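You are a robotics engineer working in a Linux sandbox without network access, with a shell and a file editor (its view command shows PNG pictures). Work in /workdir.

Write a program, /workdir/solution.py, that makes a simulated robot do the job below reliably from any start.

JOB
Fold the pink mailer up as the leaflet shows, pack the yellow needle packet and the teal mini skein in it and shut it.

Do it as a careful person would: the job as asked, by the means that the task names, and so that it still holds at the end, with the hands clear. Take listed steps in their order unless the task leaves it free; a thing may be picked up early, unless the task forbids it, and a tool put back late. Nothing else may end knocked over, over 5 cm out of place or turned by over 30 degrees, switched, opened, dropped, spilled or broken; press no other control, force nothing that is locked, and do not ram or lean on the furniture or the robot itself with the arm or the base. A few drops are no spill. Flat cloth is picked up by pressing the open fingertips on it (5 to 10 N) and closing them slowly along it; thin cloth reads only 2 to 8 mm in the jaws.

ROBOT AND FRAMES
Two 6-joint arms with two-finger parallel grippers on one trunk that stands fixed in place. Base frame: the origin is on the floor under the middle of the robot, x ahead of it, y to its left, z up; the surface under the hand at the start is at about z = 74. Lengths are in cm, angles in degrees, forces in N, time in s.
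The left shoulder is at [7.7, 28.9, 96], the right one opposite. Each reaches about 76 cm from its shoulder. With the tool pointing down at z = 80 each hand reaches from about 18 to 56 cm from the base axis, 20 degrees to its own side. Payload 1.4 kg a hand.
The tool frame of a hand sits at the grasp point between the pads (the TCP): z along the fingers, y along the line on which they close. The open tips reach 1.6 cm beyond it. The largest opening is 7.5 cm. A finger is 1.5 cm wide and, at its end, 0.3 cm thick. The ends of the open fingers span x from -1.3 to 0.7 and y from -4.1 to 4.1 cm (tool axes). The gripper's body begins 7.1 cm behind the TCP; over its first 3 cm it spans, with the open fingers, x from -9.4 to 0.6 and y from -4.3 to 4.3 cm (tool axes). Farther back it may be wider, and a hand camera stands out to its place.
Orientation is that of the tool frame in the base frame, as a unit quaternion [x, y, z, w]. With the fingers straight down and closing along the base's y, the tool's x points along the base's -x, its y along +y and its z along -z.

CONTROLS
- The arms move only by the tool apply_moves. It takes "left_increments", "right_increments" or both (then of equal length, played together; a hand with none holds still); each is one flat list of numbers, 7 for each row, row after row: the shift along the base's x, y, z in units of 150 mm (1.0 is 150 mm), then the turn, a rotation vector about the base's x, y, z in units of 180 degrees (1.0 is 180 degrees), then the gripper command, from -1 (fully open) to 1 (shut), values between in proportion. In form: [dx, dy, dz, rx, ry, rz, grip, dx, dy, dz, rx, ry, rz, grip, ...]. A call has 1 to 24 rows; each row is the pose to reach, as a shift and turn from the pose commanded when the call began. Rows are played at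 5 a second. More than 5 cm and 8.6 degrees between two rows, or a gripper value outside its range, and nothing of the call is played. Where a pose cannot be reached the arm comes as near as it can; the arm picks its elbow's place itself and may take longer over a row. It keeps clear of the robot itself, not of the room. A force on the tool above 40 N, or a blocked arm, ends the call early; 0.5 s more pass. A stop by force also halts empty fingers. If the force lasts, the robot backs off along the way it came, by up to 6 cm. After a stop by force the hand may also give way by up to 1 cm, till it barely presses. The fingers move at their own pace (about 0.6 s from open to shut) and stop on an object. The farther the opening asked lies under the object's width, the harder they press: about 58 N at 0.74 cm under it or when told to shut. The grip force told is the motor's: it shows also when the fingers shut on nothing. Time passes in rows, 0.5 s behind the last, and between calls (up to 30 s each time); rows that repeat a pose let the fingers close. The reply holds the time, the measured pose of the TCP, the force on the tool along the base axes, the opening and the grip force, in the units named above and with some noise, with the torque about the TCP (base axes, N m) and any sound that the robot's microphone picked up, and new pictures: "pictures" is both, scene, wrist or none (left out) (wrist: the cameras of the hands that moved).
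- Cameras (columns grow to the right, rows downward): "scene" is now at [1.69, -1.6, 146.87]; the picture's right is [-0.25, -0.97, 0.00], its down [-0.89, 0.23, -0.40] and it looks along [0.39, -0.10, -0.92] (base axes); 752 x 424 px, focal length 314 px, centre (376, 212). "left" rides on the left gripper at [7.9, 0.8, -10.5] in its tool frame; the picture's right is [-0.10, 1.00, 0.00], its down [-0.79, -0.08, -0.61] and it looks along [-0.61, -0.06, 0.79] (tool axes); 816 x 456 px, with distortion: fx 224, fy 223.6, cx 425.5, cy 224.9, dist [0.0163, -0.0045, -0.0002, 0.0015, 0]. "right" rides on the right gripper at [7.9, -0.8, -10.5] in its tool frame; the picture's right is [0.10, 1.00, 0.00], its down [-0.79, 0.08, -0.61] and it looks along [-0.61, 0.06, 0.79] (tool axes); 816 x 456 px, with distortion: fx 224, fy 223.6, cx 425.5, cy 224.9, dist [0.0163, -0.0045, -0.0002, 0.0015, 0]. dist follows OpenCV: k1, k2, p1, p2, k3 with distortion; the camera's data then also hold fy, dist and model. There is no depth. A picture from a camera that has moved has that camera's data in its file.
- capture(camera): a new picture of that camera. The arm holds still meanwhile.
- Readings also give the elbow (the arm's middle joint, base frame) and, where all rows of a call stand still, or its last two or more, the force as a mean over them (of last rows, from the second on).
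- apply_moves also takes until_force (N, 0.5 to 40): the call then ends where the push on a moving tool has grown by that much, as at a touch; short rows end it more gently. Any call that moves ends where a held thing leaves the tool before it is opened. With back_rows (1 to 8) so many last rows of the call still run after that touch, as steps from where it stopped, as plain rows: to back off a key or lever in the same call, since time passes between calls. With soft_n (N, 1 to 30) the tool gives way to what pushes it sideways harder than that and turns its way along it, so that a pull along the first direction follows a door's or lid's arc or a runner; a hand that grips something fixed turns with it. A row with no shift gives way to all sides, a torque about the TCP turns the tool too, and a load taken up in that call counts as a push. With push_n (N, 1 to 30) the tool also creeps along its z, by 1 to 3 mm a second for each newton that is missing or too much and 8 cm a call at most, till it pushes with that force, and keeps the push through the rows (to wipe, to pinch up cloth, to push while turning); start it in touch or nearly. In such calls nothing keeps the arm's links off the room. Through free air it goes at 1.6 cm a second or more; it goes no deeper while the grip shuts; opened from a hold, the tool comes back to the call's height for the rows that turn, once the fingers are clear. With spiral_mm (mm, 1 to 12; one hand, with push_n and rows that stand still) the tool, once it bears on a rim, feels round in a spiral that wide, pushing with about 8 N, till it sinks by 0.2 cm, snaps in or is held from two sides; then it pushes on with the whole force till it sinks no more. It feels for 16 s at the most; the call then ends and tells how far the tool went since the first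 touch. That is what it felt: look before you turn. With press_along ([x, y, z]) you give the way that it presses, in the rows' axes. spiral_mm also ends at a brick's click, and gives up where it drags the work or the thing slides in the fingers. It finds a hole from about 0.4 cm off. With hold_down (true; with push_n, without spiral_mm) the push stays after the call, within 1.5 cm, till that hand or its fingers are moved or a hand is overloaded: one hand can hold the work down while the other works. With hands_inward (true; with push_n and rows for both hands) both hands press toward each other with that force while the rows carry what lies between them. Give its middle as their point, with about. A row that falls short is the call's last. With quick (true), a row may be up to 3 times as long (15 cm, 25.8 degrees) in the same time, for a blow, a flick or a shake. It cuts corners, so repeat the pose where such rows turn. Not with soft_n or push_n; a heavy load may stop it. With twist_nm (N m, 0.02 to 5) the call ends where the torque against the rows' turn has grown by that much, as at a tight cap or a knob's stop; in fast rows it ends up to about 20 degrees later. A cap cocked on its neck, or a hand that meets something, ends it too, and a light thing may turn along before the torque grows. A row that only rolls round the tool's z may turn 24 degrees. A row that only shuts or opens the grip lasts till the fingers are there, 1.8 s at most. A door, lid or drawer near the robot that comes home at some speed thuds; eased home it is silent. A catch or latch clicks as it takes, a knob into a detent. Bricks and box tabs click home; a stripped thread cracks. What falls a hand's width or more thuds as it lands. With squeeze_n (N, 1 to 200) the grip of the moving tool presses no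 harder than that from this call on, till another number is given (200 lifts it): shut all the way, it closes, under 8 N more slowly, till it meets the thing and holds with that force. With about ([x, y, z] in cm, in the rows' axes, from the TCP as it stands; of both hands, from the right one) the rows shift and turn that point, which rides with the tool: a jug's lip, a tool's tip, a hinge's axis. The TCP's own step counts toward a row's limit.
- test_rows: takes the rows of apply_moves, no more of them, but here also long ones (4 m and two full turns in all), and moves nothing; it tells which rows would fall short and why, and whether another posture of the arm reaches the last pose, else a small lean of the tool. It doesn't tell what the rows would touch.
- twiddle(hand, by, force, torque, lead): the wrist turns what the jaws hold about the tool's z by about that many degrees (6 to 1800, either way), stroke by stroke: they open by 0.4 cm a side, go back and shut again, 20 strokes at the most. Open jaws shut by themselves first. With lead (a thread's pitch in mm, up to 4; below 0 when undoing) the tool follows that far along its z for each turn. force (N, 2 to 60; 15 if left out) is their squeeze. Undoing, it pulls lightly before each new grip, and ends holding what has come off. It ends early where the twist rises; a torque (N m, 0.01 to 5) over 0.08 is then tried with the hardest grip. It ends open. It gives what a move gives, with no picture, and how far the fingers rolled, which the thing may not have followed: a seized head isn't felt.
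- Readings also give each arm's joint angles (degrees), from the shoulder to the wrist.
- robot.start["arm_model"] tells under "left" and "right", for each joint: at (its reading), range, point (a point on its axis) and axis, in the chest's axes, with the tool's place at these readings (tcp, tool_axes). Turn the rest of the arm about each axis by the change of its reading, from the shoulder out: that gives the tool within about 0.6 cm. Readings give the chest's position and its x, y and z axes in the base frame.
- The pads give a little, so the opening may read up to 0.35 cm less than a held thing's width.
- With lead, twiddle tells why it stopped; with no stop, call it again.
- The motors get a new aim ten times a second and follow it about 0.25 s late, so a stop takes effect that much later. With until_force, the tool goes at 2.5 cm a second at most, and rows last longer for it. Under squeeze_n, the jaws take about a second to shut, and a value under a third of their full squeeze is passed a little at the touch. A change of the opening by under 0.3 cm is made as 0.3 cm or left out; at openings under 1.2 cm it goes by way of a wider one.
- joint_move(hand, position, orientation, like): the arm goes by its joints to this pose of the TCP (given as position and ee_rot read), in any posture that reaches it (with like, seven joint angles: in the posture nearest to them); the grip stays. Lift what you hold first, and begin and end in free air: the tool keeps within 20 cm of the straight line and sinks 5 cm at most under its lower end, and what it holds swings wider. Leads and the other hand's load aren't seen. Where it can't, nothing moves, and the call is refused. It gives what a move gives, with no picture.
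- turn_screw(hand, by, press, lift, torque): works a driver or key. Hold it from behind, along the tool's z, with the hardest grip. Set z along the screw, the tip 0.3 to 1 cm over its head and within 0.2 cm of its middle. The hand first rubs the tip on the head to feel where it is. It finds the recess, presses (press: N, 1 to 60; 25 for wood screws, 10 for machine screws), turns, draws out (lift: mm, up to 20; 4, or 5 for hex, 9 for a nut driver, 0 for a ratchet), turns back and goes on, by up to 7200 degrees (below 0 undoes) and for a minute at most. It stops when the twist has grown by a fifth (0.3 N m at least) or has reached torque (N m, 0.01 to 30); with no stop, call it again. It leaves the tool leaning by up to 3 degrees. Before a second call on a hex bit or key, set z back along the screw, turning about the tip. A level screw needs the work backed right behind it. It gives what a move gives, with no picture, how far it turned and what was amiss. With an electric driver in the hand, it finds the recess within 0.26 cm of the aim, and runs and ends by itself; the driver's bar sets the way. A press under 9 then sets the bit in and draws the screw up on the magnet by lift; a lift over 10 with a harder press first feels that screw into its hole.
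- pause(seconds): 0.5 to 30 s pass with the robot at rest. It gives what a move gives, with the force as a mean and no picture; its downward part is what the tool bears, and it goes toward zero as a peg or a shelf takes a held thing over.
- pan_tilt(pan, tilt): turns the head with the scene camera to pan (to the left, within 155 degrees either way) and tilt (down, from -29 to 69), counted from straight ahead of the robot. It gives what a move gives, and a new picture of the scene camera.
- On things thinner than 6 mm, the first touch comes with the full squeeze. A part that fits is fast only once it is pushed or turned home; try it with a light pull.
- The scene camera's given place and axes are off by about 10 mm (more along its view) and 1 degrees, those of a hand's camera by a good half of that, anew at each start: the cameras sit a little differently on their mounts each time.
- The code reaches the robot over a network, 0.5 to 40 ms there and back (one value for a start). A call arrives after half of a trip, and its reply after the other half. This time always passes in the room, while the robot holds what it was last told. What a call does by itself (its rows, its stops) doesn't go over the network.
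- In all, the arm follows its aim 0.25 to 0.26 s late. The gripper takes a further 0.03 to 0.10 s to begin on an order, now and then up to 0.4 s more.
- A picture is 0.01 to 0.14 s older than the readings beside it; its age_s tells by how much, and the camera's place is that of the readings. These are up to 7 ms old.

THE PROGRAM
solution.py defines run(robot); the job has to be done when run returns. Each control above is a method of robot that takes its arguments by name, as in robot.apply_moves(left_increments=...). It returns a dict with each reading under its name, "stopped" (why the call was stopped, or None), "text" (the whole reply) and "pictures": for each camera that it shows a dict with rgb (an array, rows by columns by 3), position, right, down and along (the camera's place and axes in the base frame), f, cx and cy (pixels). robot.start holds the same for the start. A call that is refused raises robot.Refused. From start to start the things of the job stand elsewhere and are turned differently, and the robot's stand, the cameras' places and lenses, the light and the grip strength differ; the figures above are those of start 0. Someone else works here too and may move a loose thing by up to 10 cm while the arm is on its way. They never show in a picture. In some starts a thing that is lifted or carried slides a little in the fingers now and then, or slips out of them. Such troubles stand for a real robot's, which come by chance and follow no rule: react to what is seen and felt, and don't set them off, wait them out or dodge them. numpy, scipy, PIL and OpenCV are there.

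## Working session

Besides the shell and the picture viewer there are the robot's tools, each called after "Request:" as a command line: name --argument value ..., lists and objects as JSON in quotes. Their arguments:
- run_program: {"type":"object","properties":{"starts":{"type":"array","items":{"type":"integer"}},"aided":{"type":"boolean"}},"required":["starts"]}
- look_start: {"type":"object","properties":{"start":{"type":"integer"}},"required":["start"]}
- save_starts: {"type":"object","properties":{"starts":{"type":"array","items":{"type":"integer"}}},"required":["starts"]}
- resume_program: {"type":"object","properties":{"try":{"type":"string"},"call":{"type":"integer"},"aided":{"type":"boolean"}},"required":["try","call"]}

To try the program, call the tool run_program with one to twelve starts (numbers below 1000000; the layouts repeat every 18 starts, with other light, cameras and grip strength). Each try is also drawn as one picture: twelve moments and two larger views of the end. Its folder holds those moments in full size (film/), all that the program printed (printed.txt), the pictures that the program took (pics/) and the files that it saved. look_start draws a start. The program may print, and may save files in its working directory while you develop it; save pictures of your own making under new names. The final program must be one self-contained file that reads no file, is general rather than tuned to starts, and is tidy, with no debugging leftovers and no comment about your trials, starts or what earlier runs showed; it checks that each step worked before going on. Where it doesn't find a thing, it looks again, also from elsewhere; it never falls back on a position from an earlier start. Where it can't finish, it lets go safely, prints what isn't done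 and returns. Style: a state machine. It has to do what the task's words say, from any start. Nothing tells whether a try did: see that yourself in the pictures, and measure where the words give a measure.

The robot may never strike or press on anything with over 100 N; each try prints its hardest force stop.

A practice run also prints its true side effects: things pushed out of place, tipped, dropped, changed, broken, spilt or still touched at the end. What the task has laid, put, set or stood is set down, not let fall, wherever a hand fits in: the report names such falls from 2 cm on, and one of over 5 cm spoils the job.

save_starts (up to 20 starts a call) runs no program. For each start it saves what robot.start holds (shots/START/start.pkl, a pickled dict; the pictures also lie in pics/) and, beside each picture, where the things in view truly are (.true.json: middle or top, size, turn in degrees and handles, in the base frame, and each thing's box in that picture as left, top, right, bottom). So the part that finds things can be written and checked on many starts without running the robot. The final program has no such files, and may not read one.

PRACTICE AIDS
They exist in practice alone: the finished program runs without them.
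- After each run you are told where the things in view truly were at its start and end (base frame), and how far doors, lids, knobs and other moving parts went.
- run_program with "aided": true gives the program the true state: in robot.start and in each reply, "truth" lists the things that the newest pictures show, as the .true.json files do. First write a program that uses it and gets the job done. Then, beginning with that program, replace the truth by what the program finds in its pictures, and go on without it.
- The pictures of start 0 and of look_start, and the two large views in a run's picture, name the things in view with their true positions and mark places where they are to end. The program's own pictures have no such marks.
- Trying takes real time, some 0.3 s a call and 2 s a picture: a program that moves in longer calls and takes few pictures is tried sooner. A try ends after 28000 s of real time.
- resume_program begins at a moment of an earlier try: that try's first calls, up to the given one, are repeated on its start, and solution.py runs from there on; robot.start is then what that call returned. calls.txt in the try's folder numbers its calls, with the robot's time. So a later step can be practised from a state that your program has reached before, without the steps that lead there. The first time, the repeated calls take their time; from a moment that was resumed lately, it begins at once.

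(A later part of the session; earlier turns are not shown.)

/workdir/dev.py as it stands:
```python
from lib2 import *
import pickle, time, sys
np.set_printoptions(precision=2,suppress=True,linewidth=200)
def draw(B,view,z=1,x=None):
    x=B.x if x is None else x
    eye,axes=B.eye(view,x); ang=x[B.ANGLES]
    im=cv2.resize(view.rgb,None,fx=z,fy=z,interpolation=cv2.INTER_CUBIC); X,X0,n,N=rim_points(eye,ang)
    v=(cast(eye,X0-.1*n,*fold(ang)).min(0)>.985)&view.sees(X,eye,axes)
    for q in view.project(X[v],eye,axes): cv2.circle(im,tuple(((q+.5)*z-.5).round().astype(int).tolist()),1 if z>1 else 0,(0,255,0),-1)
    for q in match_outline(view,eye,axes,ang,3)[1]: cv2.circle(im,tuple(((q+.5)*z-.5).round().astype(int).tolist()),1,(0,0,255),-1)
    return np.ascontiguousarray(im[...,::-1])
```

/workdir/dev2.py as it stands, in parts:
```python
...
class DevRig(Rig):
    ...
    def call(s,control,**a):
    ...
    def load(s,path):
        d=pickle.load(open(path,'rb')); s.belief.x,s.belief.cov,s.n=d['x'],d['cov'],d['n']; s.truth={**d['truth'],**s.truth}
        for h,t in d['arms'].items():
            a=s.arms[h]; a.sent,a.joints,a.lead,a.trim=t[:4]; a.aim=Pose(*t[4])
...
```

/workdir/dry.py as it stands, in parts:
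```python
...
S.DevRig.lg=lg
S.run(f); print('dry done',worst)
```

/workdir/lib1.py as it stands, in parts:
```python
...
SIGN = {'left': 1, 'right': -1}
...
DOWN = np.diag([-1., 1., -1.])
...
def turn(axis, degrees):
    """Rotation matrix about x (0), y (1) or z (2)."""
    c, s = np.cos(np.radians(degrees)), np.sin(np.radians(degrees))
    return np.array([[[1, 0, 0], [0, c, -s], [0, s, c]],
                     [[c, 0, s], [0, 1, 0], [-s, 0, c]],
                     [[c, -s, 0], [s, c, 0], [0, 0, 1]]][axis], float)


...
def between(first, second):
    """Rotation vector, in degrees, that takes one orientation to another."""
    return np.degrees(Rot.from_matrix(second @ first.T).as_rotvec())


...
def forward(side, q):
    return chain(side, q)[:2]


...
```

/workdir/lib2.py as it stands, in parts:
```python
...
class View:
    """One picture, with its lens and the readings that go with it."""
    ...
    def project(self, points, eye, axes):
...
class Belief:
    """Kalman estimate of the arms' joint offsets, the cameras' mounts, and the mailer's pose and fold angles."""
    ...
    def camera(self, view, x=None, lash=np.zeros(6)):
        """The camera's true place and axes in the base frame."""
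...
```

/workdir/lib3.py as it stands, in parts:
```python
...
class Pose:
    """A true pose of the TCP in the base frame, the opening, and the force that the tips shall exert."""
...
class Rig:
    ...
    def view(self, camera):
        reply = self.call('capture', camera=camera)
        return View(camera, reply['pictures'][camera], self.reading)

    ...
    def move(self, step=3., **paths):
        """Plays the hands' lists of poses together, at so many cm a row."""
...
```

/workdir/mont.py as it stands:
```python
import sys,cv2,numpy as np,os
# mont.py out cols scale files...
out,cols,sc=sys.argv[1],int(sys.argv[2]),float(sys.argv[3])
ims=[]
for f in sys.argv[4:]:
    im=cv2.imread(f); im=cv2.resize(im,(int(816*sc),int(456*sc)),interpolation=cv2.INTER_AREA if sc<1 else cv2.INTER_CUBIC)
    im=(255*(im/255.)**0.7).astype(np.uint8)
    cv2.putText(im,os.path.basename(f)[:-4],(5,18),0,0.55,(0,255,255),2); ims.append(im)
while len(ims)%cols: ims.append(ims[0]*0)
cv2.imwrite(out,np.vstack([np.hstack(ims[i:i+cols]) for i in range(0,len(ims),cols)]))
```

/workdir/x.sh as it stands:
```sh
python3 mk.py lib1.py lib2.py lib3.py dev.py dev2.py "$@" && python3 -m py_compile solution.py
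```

View /workdir/v/b.png

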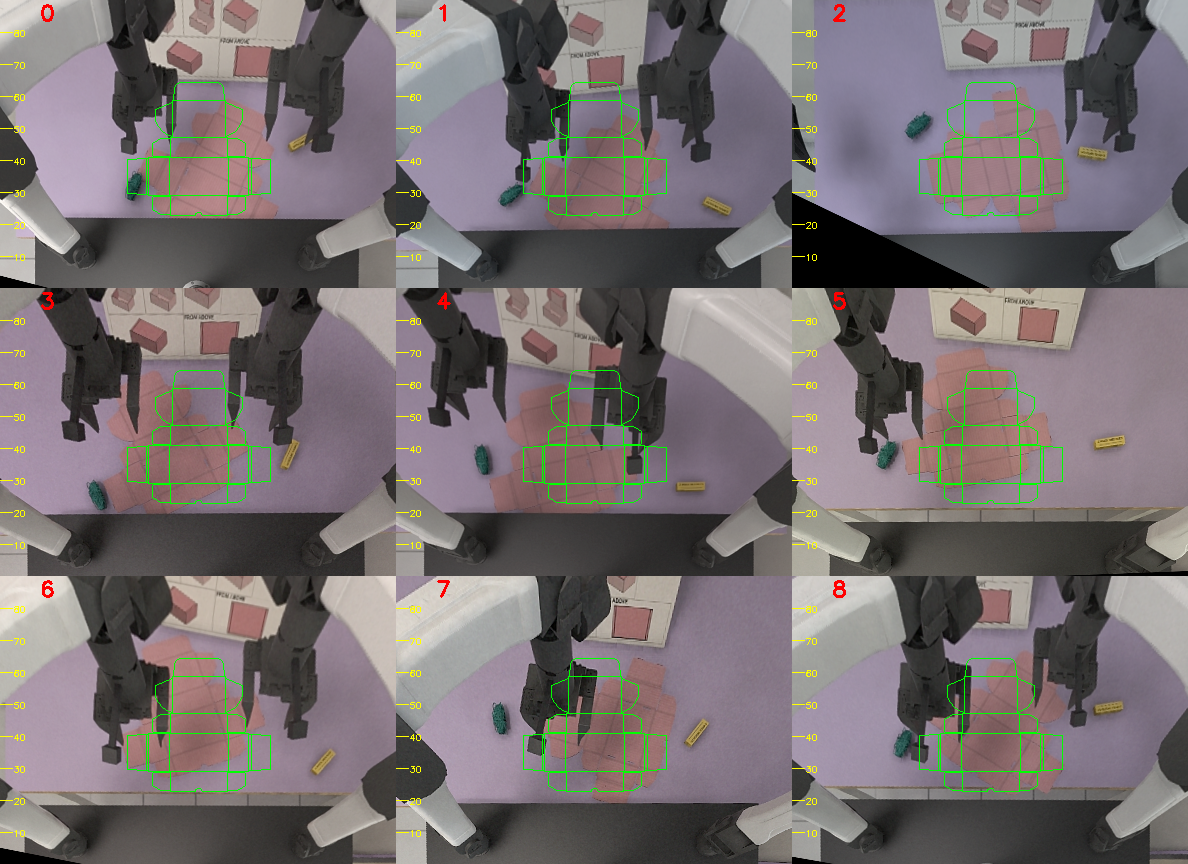

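View /workdir/v/a.png

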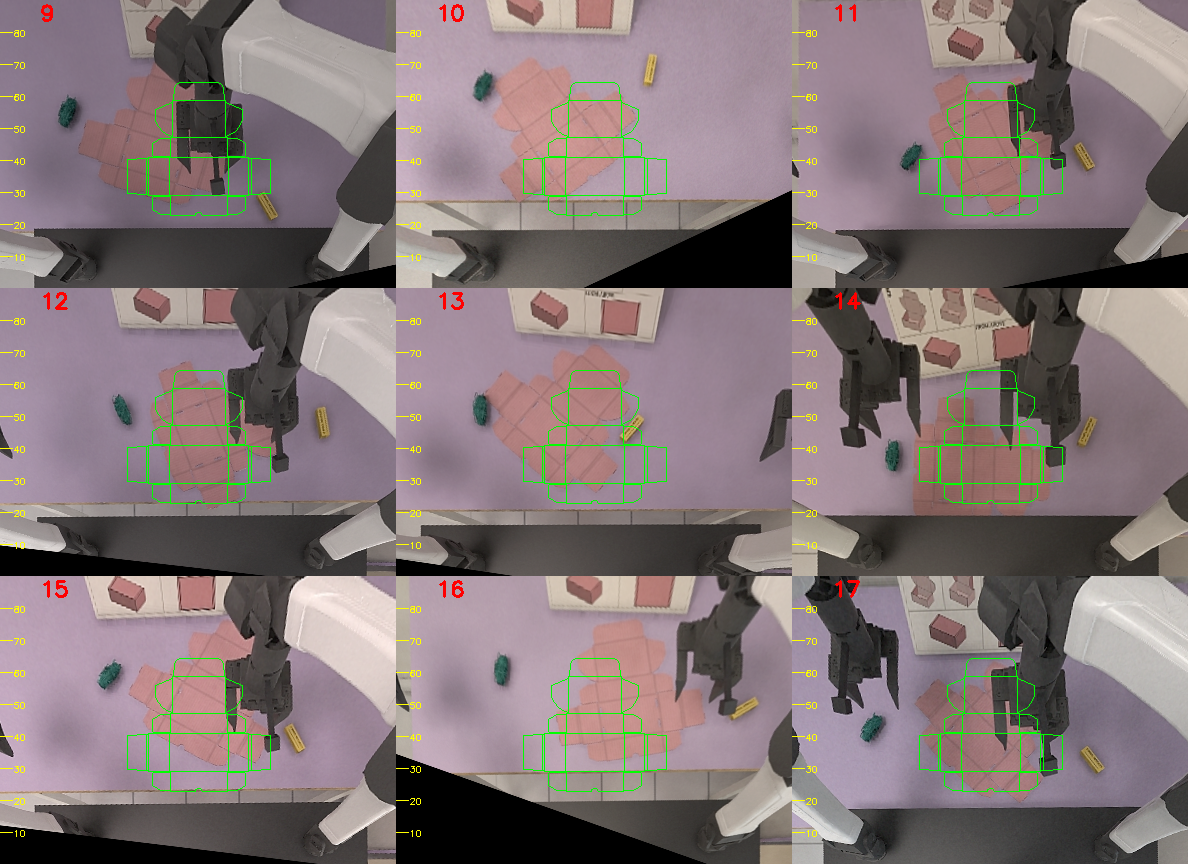

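```bash
cd /workdir && ls runs/00[3-6]_start5/pics | grep png | tr '\n' ' '; cat > e14.py <<'E'
def run(robot):
    g=DevRig(robot); g.load('/workdir/runs/009_start6/ck25.pkl'); V=[]
    P=lambda p,R,w:Pose(p,R,w)
    for k,(yawR,tilt,w) in enumerate(((0,0,7.5),(0,0,0),(60,0,5),(-70,0,5))):
        g.move(right=P([38,-7,80],turn(2,yawR)@DOWN,w),left=P([38,9,78],turn(0,-35)@turn(2,-85)@DOWN,7.5)); g.call('pause',seconds=.5); V.append(g.view('left')); V[-1].truth=0
    g.move(right=P([40,-25,92],DOWN,7.5),left=P([34,15,84],turn(2,-10)@DOWN,7.5)); g.call('pause',seconds=.5); V.append(g.view('left'))
    for k,(x,y,z,yaw) in enumerate(((30,25,95,-90),(34,10,84,-90),(28,14,82,-80))):
        g.move(left=P([x,y,z],turn(2,yaw)@DOWN,7.5)); g.call('pause',seconds=.5); V.append(g.view('left'))
    pickle.dump([v.__dict__ for v in V],open('V.pkl','wb'))
    for z in (76,80,84,88,92):
        for x in (22,16,12,8):
            p,R=g.arms['right'].sent
            t=robot.test_rows(right_increments=[*((np.array([30,-12,z])-p)/15),*(between(R,turn(2,90)@DOWN)/180),-1,*((np.array([x,-12,z])-p)/15),*(between(R,turn(2,90)@DOWN)/180),-1])['text']
            print(z,x,t[:170].replace('\n',' '))
E
sh x.sh e14.py; sed -i 's/^S.run(f)/S.View=lambda *a:type("V",(),{})()\nS.Rig.view=lambda s,c:S.View()\nS.run(f)/' dry.py; python3 dry.py 2>&1 | tail -3
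```

```text
000_left.png 000_right.png 000_scene.png 001_left.png 001_right.png 002_left.png 003_left.png 005_left.png 005_right.png 005_scene.png 007_right.png 009_right.png 010_left.png 013_right.png 015_right.png 019_right.png 000_left.png 000_right.png 000_scene.png 002_scene.png 004_scene.png 006_scene.png 008_scene.png 010_scene.png 012_scene.png 014_scene.png 016_scene.png 018_scene.png 000_left.png 000_right.png 000_scene.png 001_scene.png 021_scene.png 000_left.png 000_right.png 000_scene.png 001_scene.png 007_right.png 008_scene.png 013_right.png 014_scene.png 024_scene.png 92 12 
92 8 
dry done {}
```

Request:
resume_program --try "009_start6" --call 25

```text
start 6: the program ran to its end; ended at 59 s after 44 calls; force stops 0; side effects: none; picture: runs/018_start6/film.png
truly, at the start (base frame, cm): pink mailer middle [42.3, -0.2, 74.1], turned -72.0 degrees; yellow needle packet middle [32.3, -41.0, 74.8], turned -42.0 degrees; pink mailer inside top [42.7, -0.1, 74.3], turned -72.0 degrees; teal mini skein middle [47.6, 26.1, 75.7], turned -33.0 degrees; pink mailer left front ear middle [30.3, 8.1, 74.1], turned to -0.0 degrees (shut 90.0, open 0.0); pink mailer right front ear middle [37.4, -14.0, 74.1], turned to -0.0 degrees (shut 90.0, open 0.0); pink mailer left outer wall middle [38.5, 11.7, 74.1], turned to -0.0 degrees (shut 90.0, open 0.0); pink mailer left wall top middle [37.4, 15.0, 74.1], turned to 0.0 degrees (shut 90.0, open 0.0); pink mailer left inner wall middle [36.4, 18.3, 74.1], turned to 0.0 degrees (shut 90.0, open 0.0); pink mailer front wall middle [33.8, -3.0, 74.1], turned to 0.0 degrees (shut 90.0, open 0.0); pink mailer right outer wall middle [46.2, -12.1, 74.1], turned to -0.0 degrees (shut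 90.0, open 0.0); pink mailer right wall top middle [47.3, -15.4, 74.1], turned to 0.0 degrees (shut 90.0, open 0.0); pink mailer right inner wall middle [48.3, -18.7, 74.1], turned to 0.0 degrees (shut 90.0, open 0.0); pink mailer left back ear middle [47.3, 13.6, 74.1], turned to 0.0 degrees (shut 90.0, open 0.0); pink mailer back wall middle [51.0, 2.6, 74.1], turned to -0.0 degrees (shut 90.0, open 0.0); pink mailer right back ear middle [54.4, -8.5, 74.1], turned to 0.0 degrees (shut 90.0, open 0.0)
truly, at the end (base frame, cm): pink mailer middle [42.3, -0.2, 74.1], turned -72.0 degrees; yellow needle packet middle [32.3, -41.0, 74.8], turned -42.0 degrees; pink mailer inside top [42.7, -0.1, 74.3], turned -72.0 degrees; teal mini skein middle [47.6, 26.1, 75.7], turned -33.0 degrees; pink mailer left front ear middle [30.3, 8.1, 74.1], turned to -0.0 degrees (shut 90.0, open 0.0); pink mailer left inner wall middle [36.4, 18.3, 74.1], turned to 0.0 degrees (shut 90.0, open 0.0); pink mailer left wall top middle [37.4, 15.0, 74.1], turned to 0.0 degrees (shut 90.0, open 0.0); pink mailer left outer wall middle [38.5, 11.7, 74.1], turned to -0.0 degrees (shut 90.0, open 0.0); pink mailer front wall middle [33.8, -3.0, 74.1], turned to 0.0 degrees (shut 90.0, open 0.0); pink mailer left back ear middle [47.3, 13.6, 74.1], turned to 0.0 degrees (shut 90.0, open 0.0); pink mailer right inner wall middle [48.3, -18.7, 74.1], turned to 0.0 degrees (shut 90.0, open 0.0); pink mailer right front ear middle [37.4, -14.0, 74.1], turned to -0.0 degrees (shut 90.0, open 0.0); pink mailer right wall top middle [47.3, -15.4, 74.1], turned to 0.0 degrees (shut 90.0, open 0.0); pink mailer right outer wall middle [46.2, -12.1, 74.1], turned to -0.0 degrees (shut 90.0, open 0.0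); pink mailer back wall middle [51.0, 2.6, 74.1], turned to -0.0 degrees (shut 90.0, open 0.0); pink mailer right back ear middle [54.4, -8.5, 74.1], turned to 0.0 degrees (shut 90.0, open 0.0)
truly, parts that move: pink mailer left front ear turns from 90 (shut) to 0 (open) degrees: -0 at the start, -0 to -0 on the way, -0 at the end; pink mailer right front ear turns from 90 (shut) to 0 (open) degrees: -0 at the start, -0 to -0 on the way, -0 at the end; pink mailer left outer wall turns from 90 (shut) to 0 (open) degrees: -0 at the start, -0 to -0 on the way, -0 at the end; pink mailer left wall top turns from 90 (shut) to 0 (open) degrees: 0 at the start, 0 to 0 on the way, 0 at the end; pink mailer left inner wall turns from 90 (shut) to 0 (open) degrees: 0 at the start, 0 to 0 on the way, 0 at the end; pink mailer front wall turns from 90 (shut) to 0 (open) degrees: 0 at the start, 0 to 0 on the way, 0 at the end; pink mailer right outer wall turns from 90 (shut) to 0 (open) degrees: -0 at the start, -0 to -0 on the way, -0 at the end; pink mailer right wall top turns from 90 (shut) to 0 (open) degrees: 0 at the start, 0 to 0 on the way, 0 at the end
76 22 right hand would fall short: row 2 (row 2: the arm would meet the robot's body; short by 0.6 cm and 0.0 degrees; no clear posture reaches the last pose from here; it does
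76 16 right hand would fall short: row 2 (row 2: the arm would meet the robot's body; short by 6.7 cm and 0.0 degrees; no clear posture reaches the last pose from here)
76 12 right hand would fall short: row 2 (row 2: the arm would meet the robot's body; short by 10.7 cm and 0.0 degrees; no clear posture reaches the last pose from here)
76 8 right hand would fall short: row 2 (row 2: the arm would meet the robot's body; short by 14.7 cm and 0.0 degrees; no clear posture reaches the last pose from here)
80 22 right hand would fall short: row 2 (row 2: the arm would meet the other arm; short by 6.9 cm and 0.0 degrees; no clear posture reaches the last pose from here; it does wi
80 16 right hand would fall short: row 2 (row 2: the arm would meet the robot's body; short by 6.7 cm and 0.0 degrees; no clear posture reaches the last pose from here)
80 12 right hand would fall short: row 2 (row 2: the arm would meet the robot's body; short by 10.7 cm and 0.0 degrees; no clear posture reaches the last pose from here)
80 8 right hand would fall short: row 2 (row 2: the arm would meet the robot's body; short by 14.7 cm and 0.0 degrees; no clear posture reaches the last pose from here)
84 22 right hand would fall short: row 2 (row 2: the arm would meet the other arm; short by 6.9 cm and 0.0 degrees; another posture of the arm reaches the last pose)
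84 16 right hand would fall short: row 2 (row 2: the arm would meet the other arm; short by 13.0 cm and 0.0 degrees; no clear posture reaches the last pose from here)
84 12 right hand would fall short: row 2 (row 2: the arm would meet the other arm; short by 16.9 cm and 0.0 degrees; no clear posture reaches the last pose from here)
84 8 right hand would fall short: row 2 (row 2: the arm would meet the other arm; short by 20.9 cm and 0.0 degrees; no clear posture reaches the last pose from here)
88 22 every row is in reach
88 16 every row is in reach
88 12 every row is in reach
88 8 every row is in reach
92 22 every row is in reach
92 16 every row is in reach
92 12 every row is in reach
92 8 every row is in reach
```

```bash
cd /workdir && cat > hand.py <<'E'
from dev import *
from scipy.spatial import ConvexHull
import itertools
def box(x,y,z): return np.array(list(itertools.product(x,y,z)),float)
def cyl(c,r,z,n=10): return np.array([[c[0]+r*np.cos(a),c[1]+r*np.sin(a),zz] for a in np.arange(n)*2*np.pi/n for zz in z])
def hand_parts(side,w):
    parts={}
    for s,n in ((1,'f+'),(-1,'f-')):
        f=np.array([[.6,0,1.6],[-.2,0,1.6],[.6,.3,1.6],[-.2,.3,1.6],[.6,0,-6.3],[.6,2.5,-6.3],[-9.4,0,-6.3],[-9.4,2.5,-6.3],[-9.4,0,-5.5],[-9.4,2.2,-5.5]])
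        f[:,1]=s*(f[:,1]+w/2); parts[n]=f
    parts['body']=box((-9.4,.6),(-4.3,4.3),(-9.5,-6.3)); parts['motor']=cyl((-4.4,0),2.9,(-9.5,-20))
    y=.8*SIGN[side]; parts['cam']=box((7.6,10.4),(y-1.4,y+1.4),(-13.3,-10.4)); parts['rod']=box((-2,8),(-.6,.6),(-12.6,-11.4))
    return parts
def hull_edges(P):
    H=ConvexHull(P); E=set()
    for i,s in enumerate(H.simplices):
        for j in range(3):
            k=H.neighbors[i,j]
            if H.equations[i,:3]@H.equations[k,:3]<.995: E.add(tuple(sorted(np.delete(s,j))))
    return list(E)
E
cat > t7.py <<'E'
from hand import *
d=pickle.load(open('runs/009_start6/ck25.pkl','rb')); B=Belief(); B.x=d['x']; ims=[]
for vd in pickle.load(open('runs/018_start6/V.pkl','rb'))[:4]:
    v=View.__new__(View); v.__dict__=vd; eye,axes=B.camera(v); z=2
    p,R=forward('right',v.joints['right']+B.x[B.OFFSETS['right']]); p=p+B.x[B.SHIFT['right']]
    im=cv2.resize((255*(v.rgb[...,::-1]/255.)**.5).astype('u1'),None,fx=z,fy=z,interpolation=cv2.INTER_CUBIC)
    for n,P in hand_parts('right',v.widths['right']).items():
        for a,b in hull_edges(P):
            q=v.project(p+np.linspace(P[a],P[b],6)@R.T,eye,axes); cv2.polylines(im,[((q+.5)*z).astype(np.int32)],False,(0,255,0),1)
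    ims.append(im[:450,450:1250])
cv2.imwrite('v/a.png',np.vstack([np.hstack(ims[:2]),np.hstack(ims[2:])]))
E
python3 t7.py; python3 mont.py v/b.png 2 .8 $(ls runs/018_start6/pics/*left.png | tail -4)
```

```text
(no output)
```

View /workdir/v/a.png

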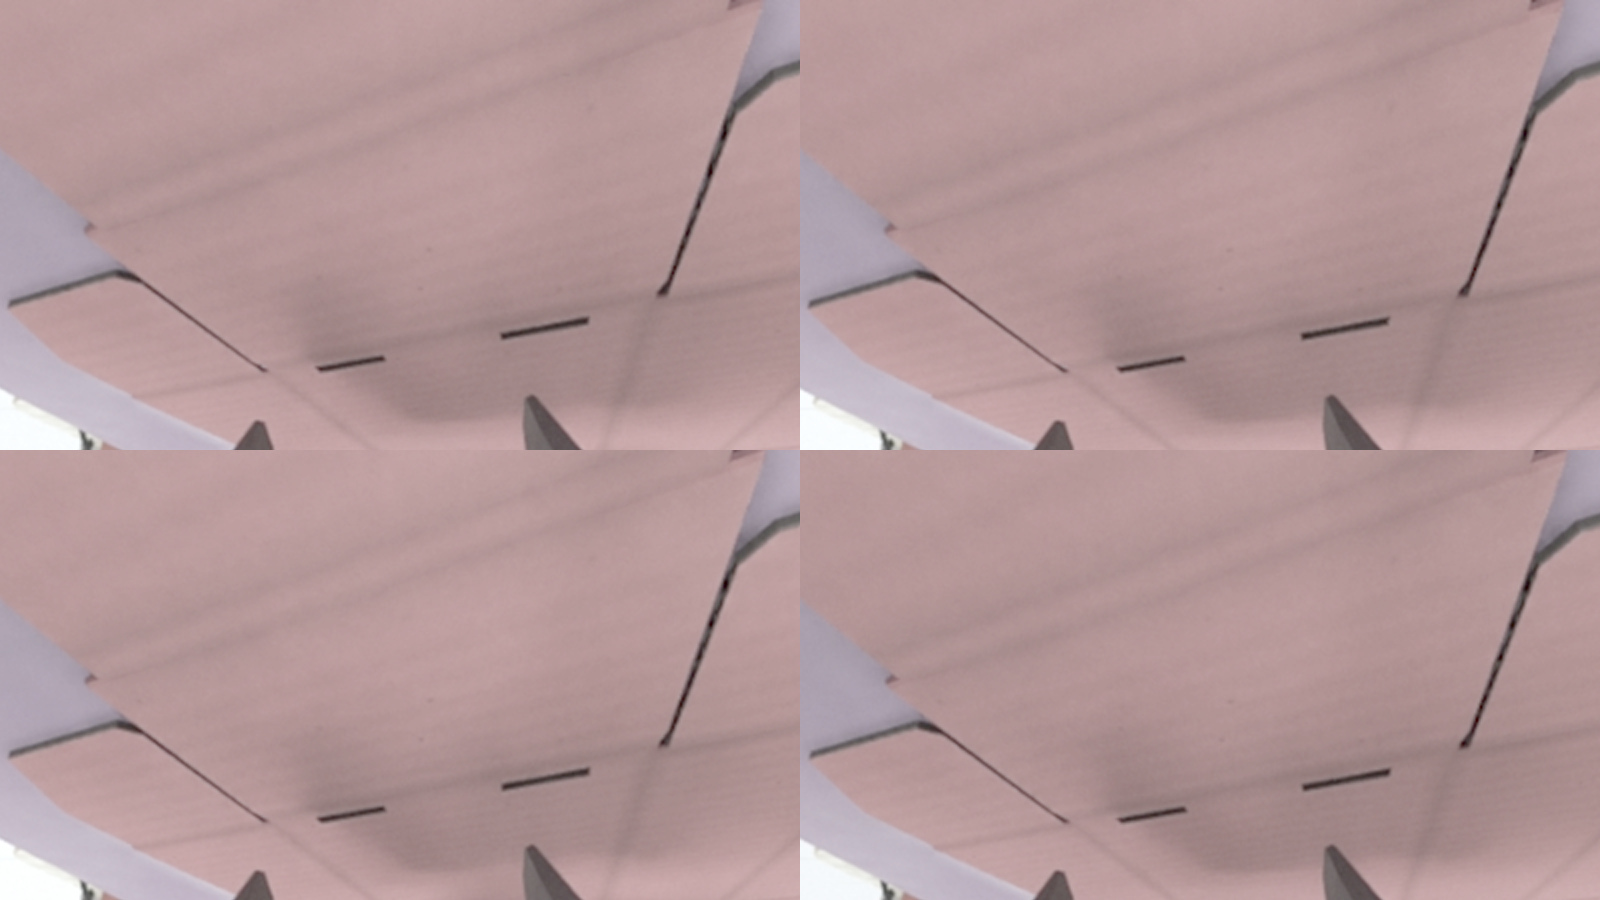

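View /workdir/v/b.png

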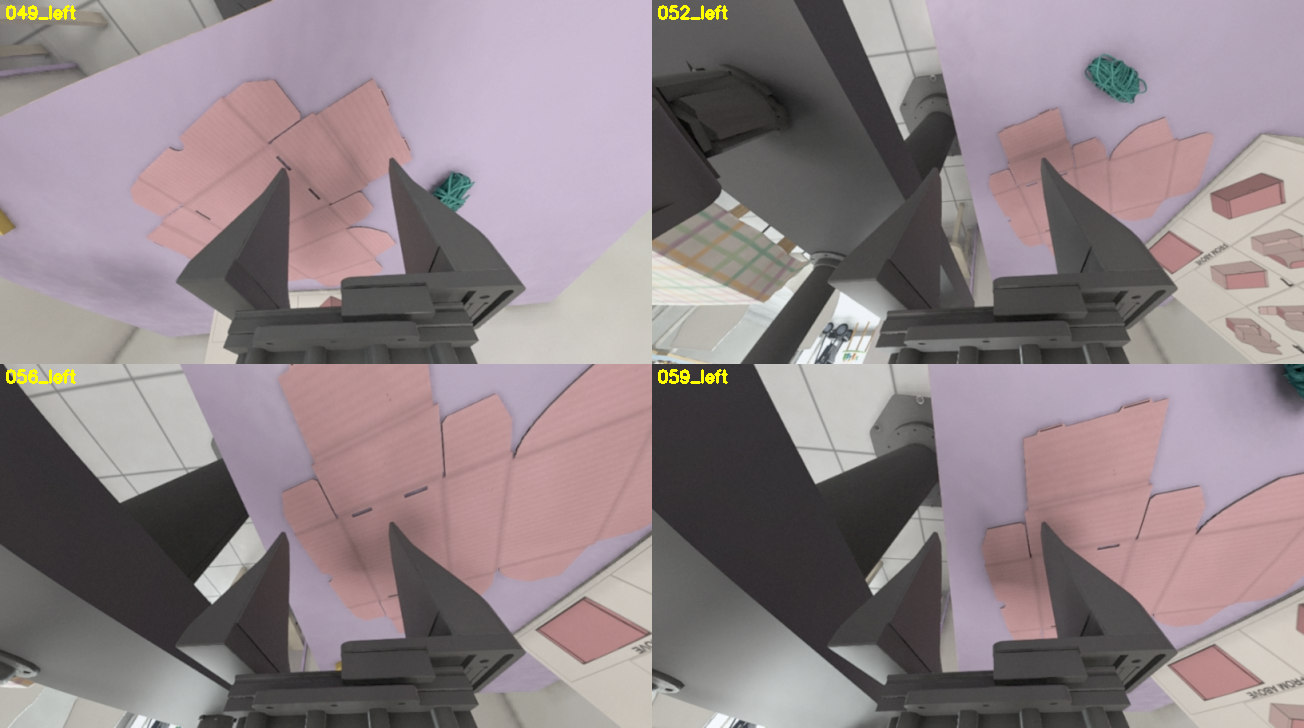

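```bash
cd /workdir; ls; cat x.sh; wc -l lib*.py dev*.py hand.py dry.py
```

```text
V.pkl
__pycache__
crop.py
dev.py
dev2.py
dry.py
e10.py
e11.py
e12.py
e13.py
e14.py
e5.py
e6.py
e7.py
e8.py
e9.py
fit1.pkl
hand.py
lib1.py
lib2.py
lib3.py
mk.py
mont.py
old
pics
runs
shots
solution.py
start0
t1.py
t2.py
t3.py
t4.py
t5.py
t6.py
t7.py
tab.py
top.py
v
x.sh
python3 mk.py lib1.py lib2.py lib3.py dev.py dev2.py "$@" && python3 -m py_compile solution.py
  176 lib1.py
  230 lib2.py
  147 lib3.py
   11 dev.py
   59 dev2.py
   20 hand.py
   30 dry.py
  673 total
```

```bash
cd /workdir; cat lib1.py
```

```text
import cv2
import numpy as np
from scipy.spatial.transform import Rotation as Rot

# ---------------------------------------------------------------- geometry

TABLE = 74.0
SIGN = {'left': 1, 'right': -1}
OTHER = {'left': 'right', 'right': 'left'}
DOWN = np.diag([-1., 1., -1.])
JOINT_LOW = np.array([-148., -88., 2., -88., 2., -118.])
JOINT_HIGH = np.array([173., 118., 175., 88., 178., 118.])


def turn(axis, degrees):
    """Rotation matrix about x (0), y (1) or z (2)."""
    c, s = np.cos(np.radians(degrees)), np.sin(np.radians(degrees))
    return np.array([[[1, 0, 0], [0, c, -s], [0, s, c]],
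                     [[c, 0, s], [0, 1, 0], [-s, 0, c]],
                     [[c, -s, 0], [s, c, 0], [0, 0, 1]]][axis], float)


def spin(vector):
    """Rotation matrix of a rotation vector in degrees."""
    return cv2.Rodrigues(np.radians(np.asarray(vector, float)))[0]


def between(first, second):
    """Rotation vector, in degrees, that takes one orientation to another."""
    return np.degrees(Rot.from_matrix(second @ first.T).as_rotvec())


def unit(vector):
    vector = np.asarray(vector, float)
    return vector / (np.linalg.norm(vector, axis=-1, keepdims=True) + 1e-12)


def wrap(degrees):
    return (degrees + 180.) % 360. - 180.


def chain(side, q):
    """TCP position and orientation, and each joint's point and axis."""
    s = SIGN[side]
    links = [(2, 0, 0), (0, 0, 26.4), (24.5, 0, 6), (0, 0, -7.4), (0, 0, 0), (-4.4, 0, -16.63)]
    joints = [(2, -s, 0), (1, 1, 0), (1, 1, 90), (1, 1, 90), (0, s, 90), (2, s, 0)]
    p, R, points, axes = np.array([6., 30. * s, 96.]), np.eye(3), [], []
    for angle, link, (axis, sense, zero) in zip(q, links, joints):
        points.append(p)
        axes.append(sense * R[:, axis])
        R = R @ turn(axis, sense * (angle - zero))
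        p = p + R @ link
    return p, R @ DOWN, np.array(points), np.array(axes)


def forward(side, q):
    return chain(side, q)[:2]


def inverse(side, p, R):
    """Joint angles for a TCP pose, elbow up; None if it is too far away."""
    s = SIGN[side]
    wrist = p - 4.4 * R[:, 0] - 16.63 * R[:, 2] - [6, 30 * s, 96]
    azimuth = np.degrees(np.arctan2(wrist[1], wrist[0]))
    local = turn(2, -azimuth) @ R
    z = local[:, 2]
    sway = np.degrees(np.arcsin(np.clip(z[1], -1, 1)))
    pitch = np.arctan2(z[0], z[2]) % (2 * np.pi)
    out = np.hypot(wrist[0], wrist[1]) - 2 - 7.4 * np.sin(pitch)
    up = wrist[2] - 7.4 * np.cos(pitch)
    upper, fore = 26.4, np.hypot(24.5, 6)
    cosine = (out ** 2 + up ** 2 - upper ** 2 - fore ** 2) / (2 * upper * fore)
    if abs(cosine) > 1:
        return None
    bend = np.arccos(cosine)
    shoulder = np.degrees(np.arctan2(out, up) - np.arctan2(fore * np.sin(bend), upper + fore * cosine))
    elbow = np.degrees(bend + np.arctan2(6, 24.5))
    rest = (turn(1, np.degrees(pitch) - 180) @ turn(0, sway)).T @ local @ DOWN
    roll = np.degrees(np.arctan2(rest[1, 0], rest[0, 0]))
    return np.array([-s * azimuth, shoulder, elbow, np.degrees(pitch) - shoulder - elbow, 90 + s * sway, s * roll])


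def joint_margin(q):
    return -99. if q is None else float(np.min(np.r_[q - JOINT_LOW, JOINT_HIGH - q]))


# ---------------------------------------------------------------- the mailer
# Mailer frame: u to the right, v toward the lid, z up from the table, origin under the middle of the base.

CARD = 0.29


def mirrored(outline):
    return [(-u, v) for u, v in outline[::-1]]


def cut_blank():
    """Panels as name: (parent, point on the crease, direction away from the crease, outline)."""
    panels = {}
    for name, parent, crease, away, half in (
            ('base', None, 0, 1, [(9.33, -5.9), (9.33, 5.9)]),
            ('front', 'base', -5.9, -1, [(.45, -11.15), (.95, -11.6), (1.1, -12.16), (9, -12.16), (9, -5.9)]),
            ('back', 'base', 5.9, 1, [(9, 5.9), (9, 12.21)]),
            ('lid', 'back', 12.21, 1, [(8.2, 12.21), (8.2, 23.64)]),
            ('flap', 'lid', 23.64, 1, [(7.9, 23.64), (7.65, 27.8), (7.1, 28.85), (6.1, 29.3)])):
        panels[name] = (parent, (0, crease), (0, away), half + mirrored(half))
    ear = [(9, 6.2), (14.15, 6.2), (14.55, 6.6), (14.55, 10.4), (12, 11.8), (9, 11.95)]
    wing = [(8.2, 12.4), (10, 13), (11.5, 14.05), (12.7, 15.5), (13.68, 17.35), (13.68, 20.9), (8.2, 23.05)]
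    for side, s in (('right', 1), ('left', -1)):
        for name, parent, crease, outline in (
                ('front ear', 'front', 9, [(u, -v) for u, v in ear[::-1]]),
                ('back ear', 'back', 9, ear),
                ('outer', 'base', 9.33, [(9.33, -6), (15.63, -6), (15.63, 6), (9.33, 6)]),
                ('top', side + ' outer', 15.63, [(15.63, -5.6), (16.33, -5.6), (16.33, 5.6), (15.63, 5.6)]),
                ('inner', side + ' top', 16.33, [(16.33, -5.6), (22.4, -5.3), (22.4, 5.3), (16.33, 5.6)]),
                ('wing', 'lid', 8.2, wing)):
            panels[side + ' ' + name] = (parent, (s * crease, 0), (s, 0), outline if s > 0 else mirrored(outline))
    return panels


PANELS = cut_blank()
PANEL = {name: i for i, name in enumerate(PANELS)}


def fold(angles):
    """Each panel's rotation and shift from the flat blank's coordinates to the mailer frame."""
    turns, shifts = [np.eye(3)], [np.array([0, 0, CARD / 2])]
    for angle, (parent, crease, (x, y), _) in zip(np.radians(angles[1:]), list(PANELS.values())[1:]):
        c, s = np.cos(angle), np.sin(angle)
        R = np.array([[c * x * x + y * y, 0, -s * x], [0, c * y * y + x * x, -s * y], [s * x, s * y, c]])
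        point, k = np.array([*crease, 0.]), PANEL[parent]
        turns.append(turns[k] @ R)
        shifts.append(shifts[k] + turns[k] @ (point - R @ point))
    return np.array(turns), np.array(shifts)


def sample_outlines(spacing=0.6):
    rows = []
    for i, (_, _, _, outline) in enumerate(PANELS.values()):
        corners = np.array(outline, float)
        for a, b in zip(corners, np.roll(corners, -1, 0)):
            count, along = max(1, int(np.linalg.norm(b - a) / spacing)), unit(b - a)
            rows += [(i, *(a + (b - a) * (j + .5) / count), 0, along[1], -along[0], 0) for j in range(count)]
    rows = np.array(rows)
    return rows[:, 0].astype(int), rows[:, 1:4], rows[:, 4:7]


def raster_panels():
    masks = np.zeros((len(PANELS), 500, 500), np.uint8)
    for mask, (_, _, _, outline) in zip(masks, PANELS.values()):
        cv2.fillPoly(mask, [np.round((np.array(outline) + [25, 15]) * 160).astype(np.int32)], 1, shift=4)
    return masks > 0


RIM_PANEL, RIM_POINT, RIM_NORMAL = sample_outlines()
PANEL_MASKS = raster_panels()


def cast(eye, points, turns, shifts):
    """Where the ray from the eye through each point meets each panel (1: at the point, inf: nowhere)."""
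    start = np.einsum('pij,pi->pj', turns, eye - shifts)
    ray = (points - eye) @ turns
    t = -start[:, None, 2] / np.where(abs(ray[..., 2]) < 1e-9, 1e-9, ray[..., 2])
    cell = np.clip(np.round((start[:, None, :2] + t[..., None] * ray[..., :2] + [25, 15]) * 10), 0, 499).astype(int)
    inside = PANEL_MASKS[np.arange(len(turns))[:, None], cell[..., 1], cell[..., 0]]
    return np.where(inside & (t > 0), t, np.inf)


def rim_points(eye, angles, which=slice(None)):
    """Outline points on the faces toward the eye and in mid-card, their outward normals, the faces' normals."""
    turns, shifts = fold(angles)
    R = turns[RIM_PANEL[which]]
    middle = np.einsum('nij,nj->ni', R, RIM_POINT[which]) + shifts[RIM_PANEL[which]]
    face = R[:, :, 2] * np.sign(np.sum((eye - middle) * R[:, :, 2], 1))[:, None]
    return middle + face * CARD / 2, middle, np.einsum('nij,nj->ni', R, RIM_NORMAL[which]), face
```

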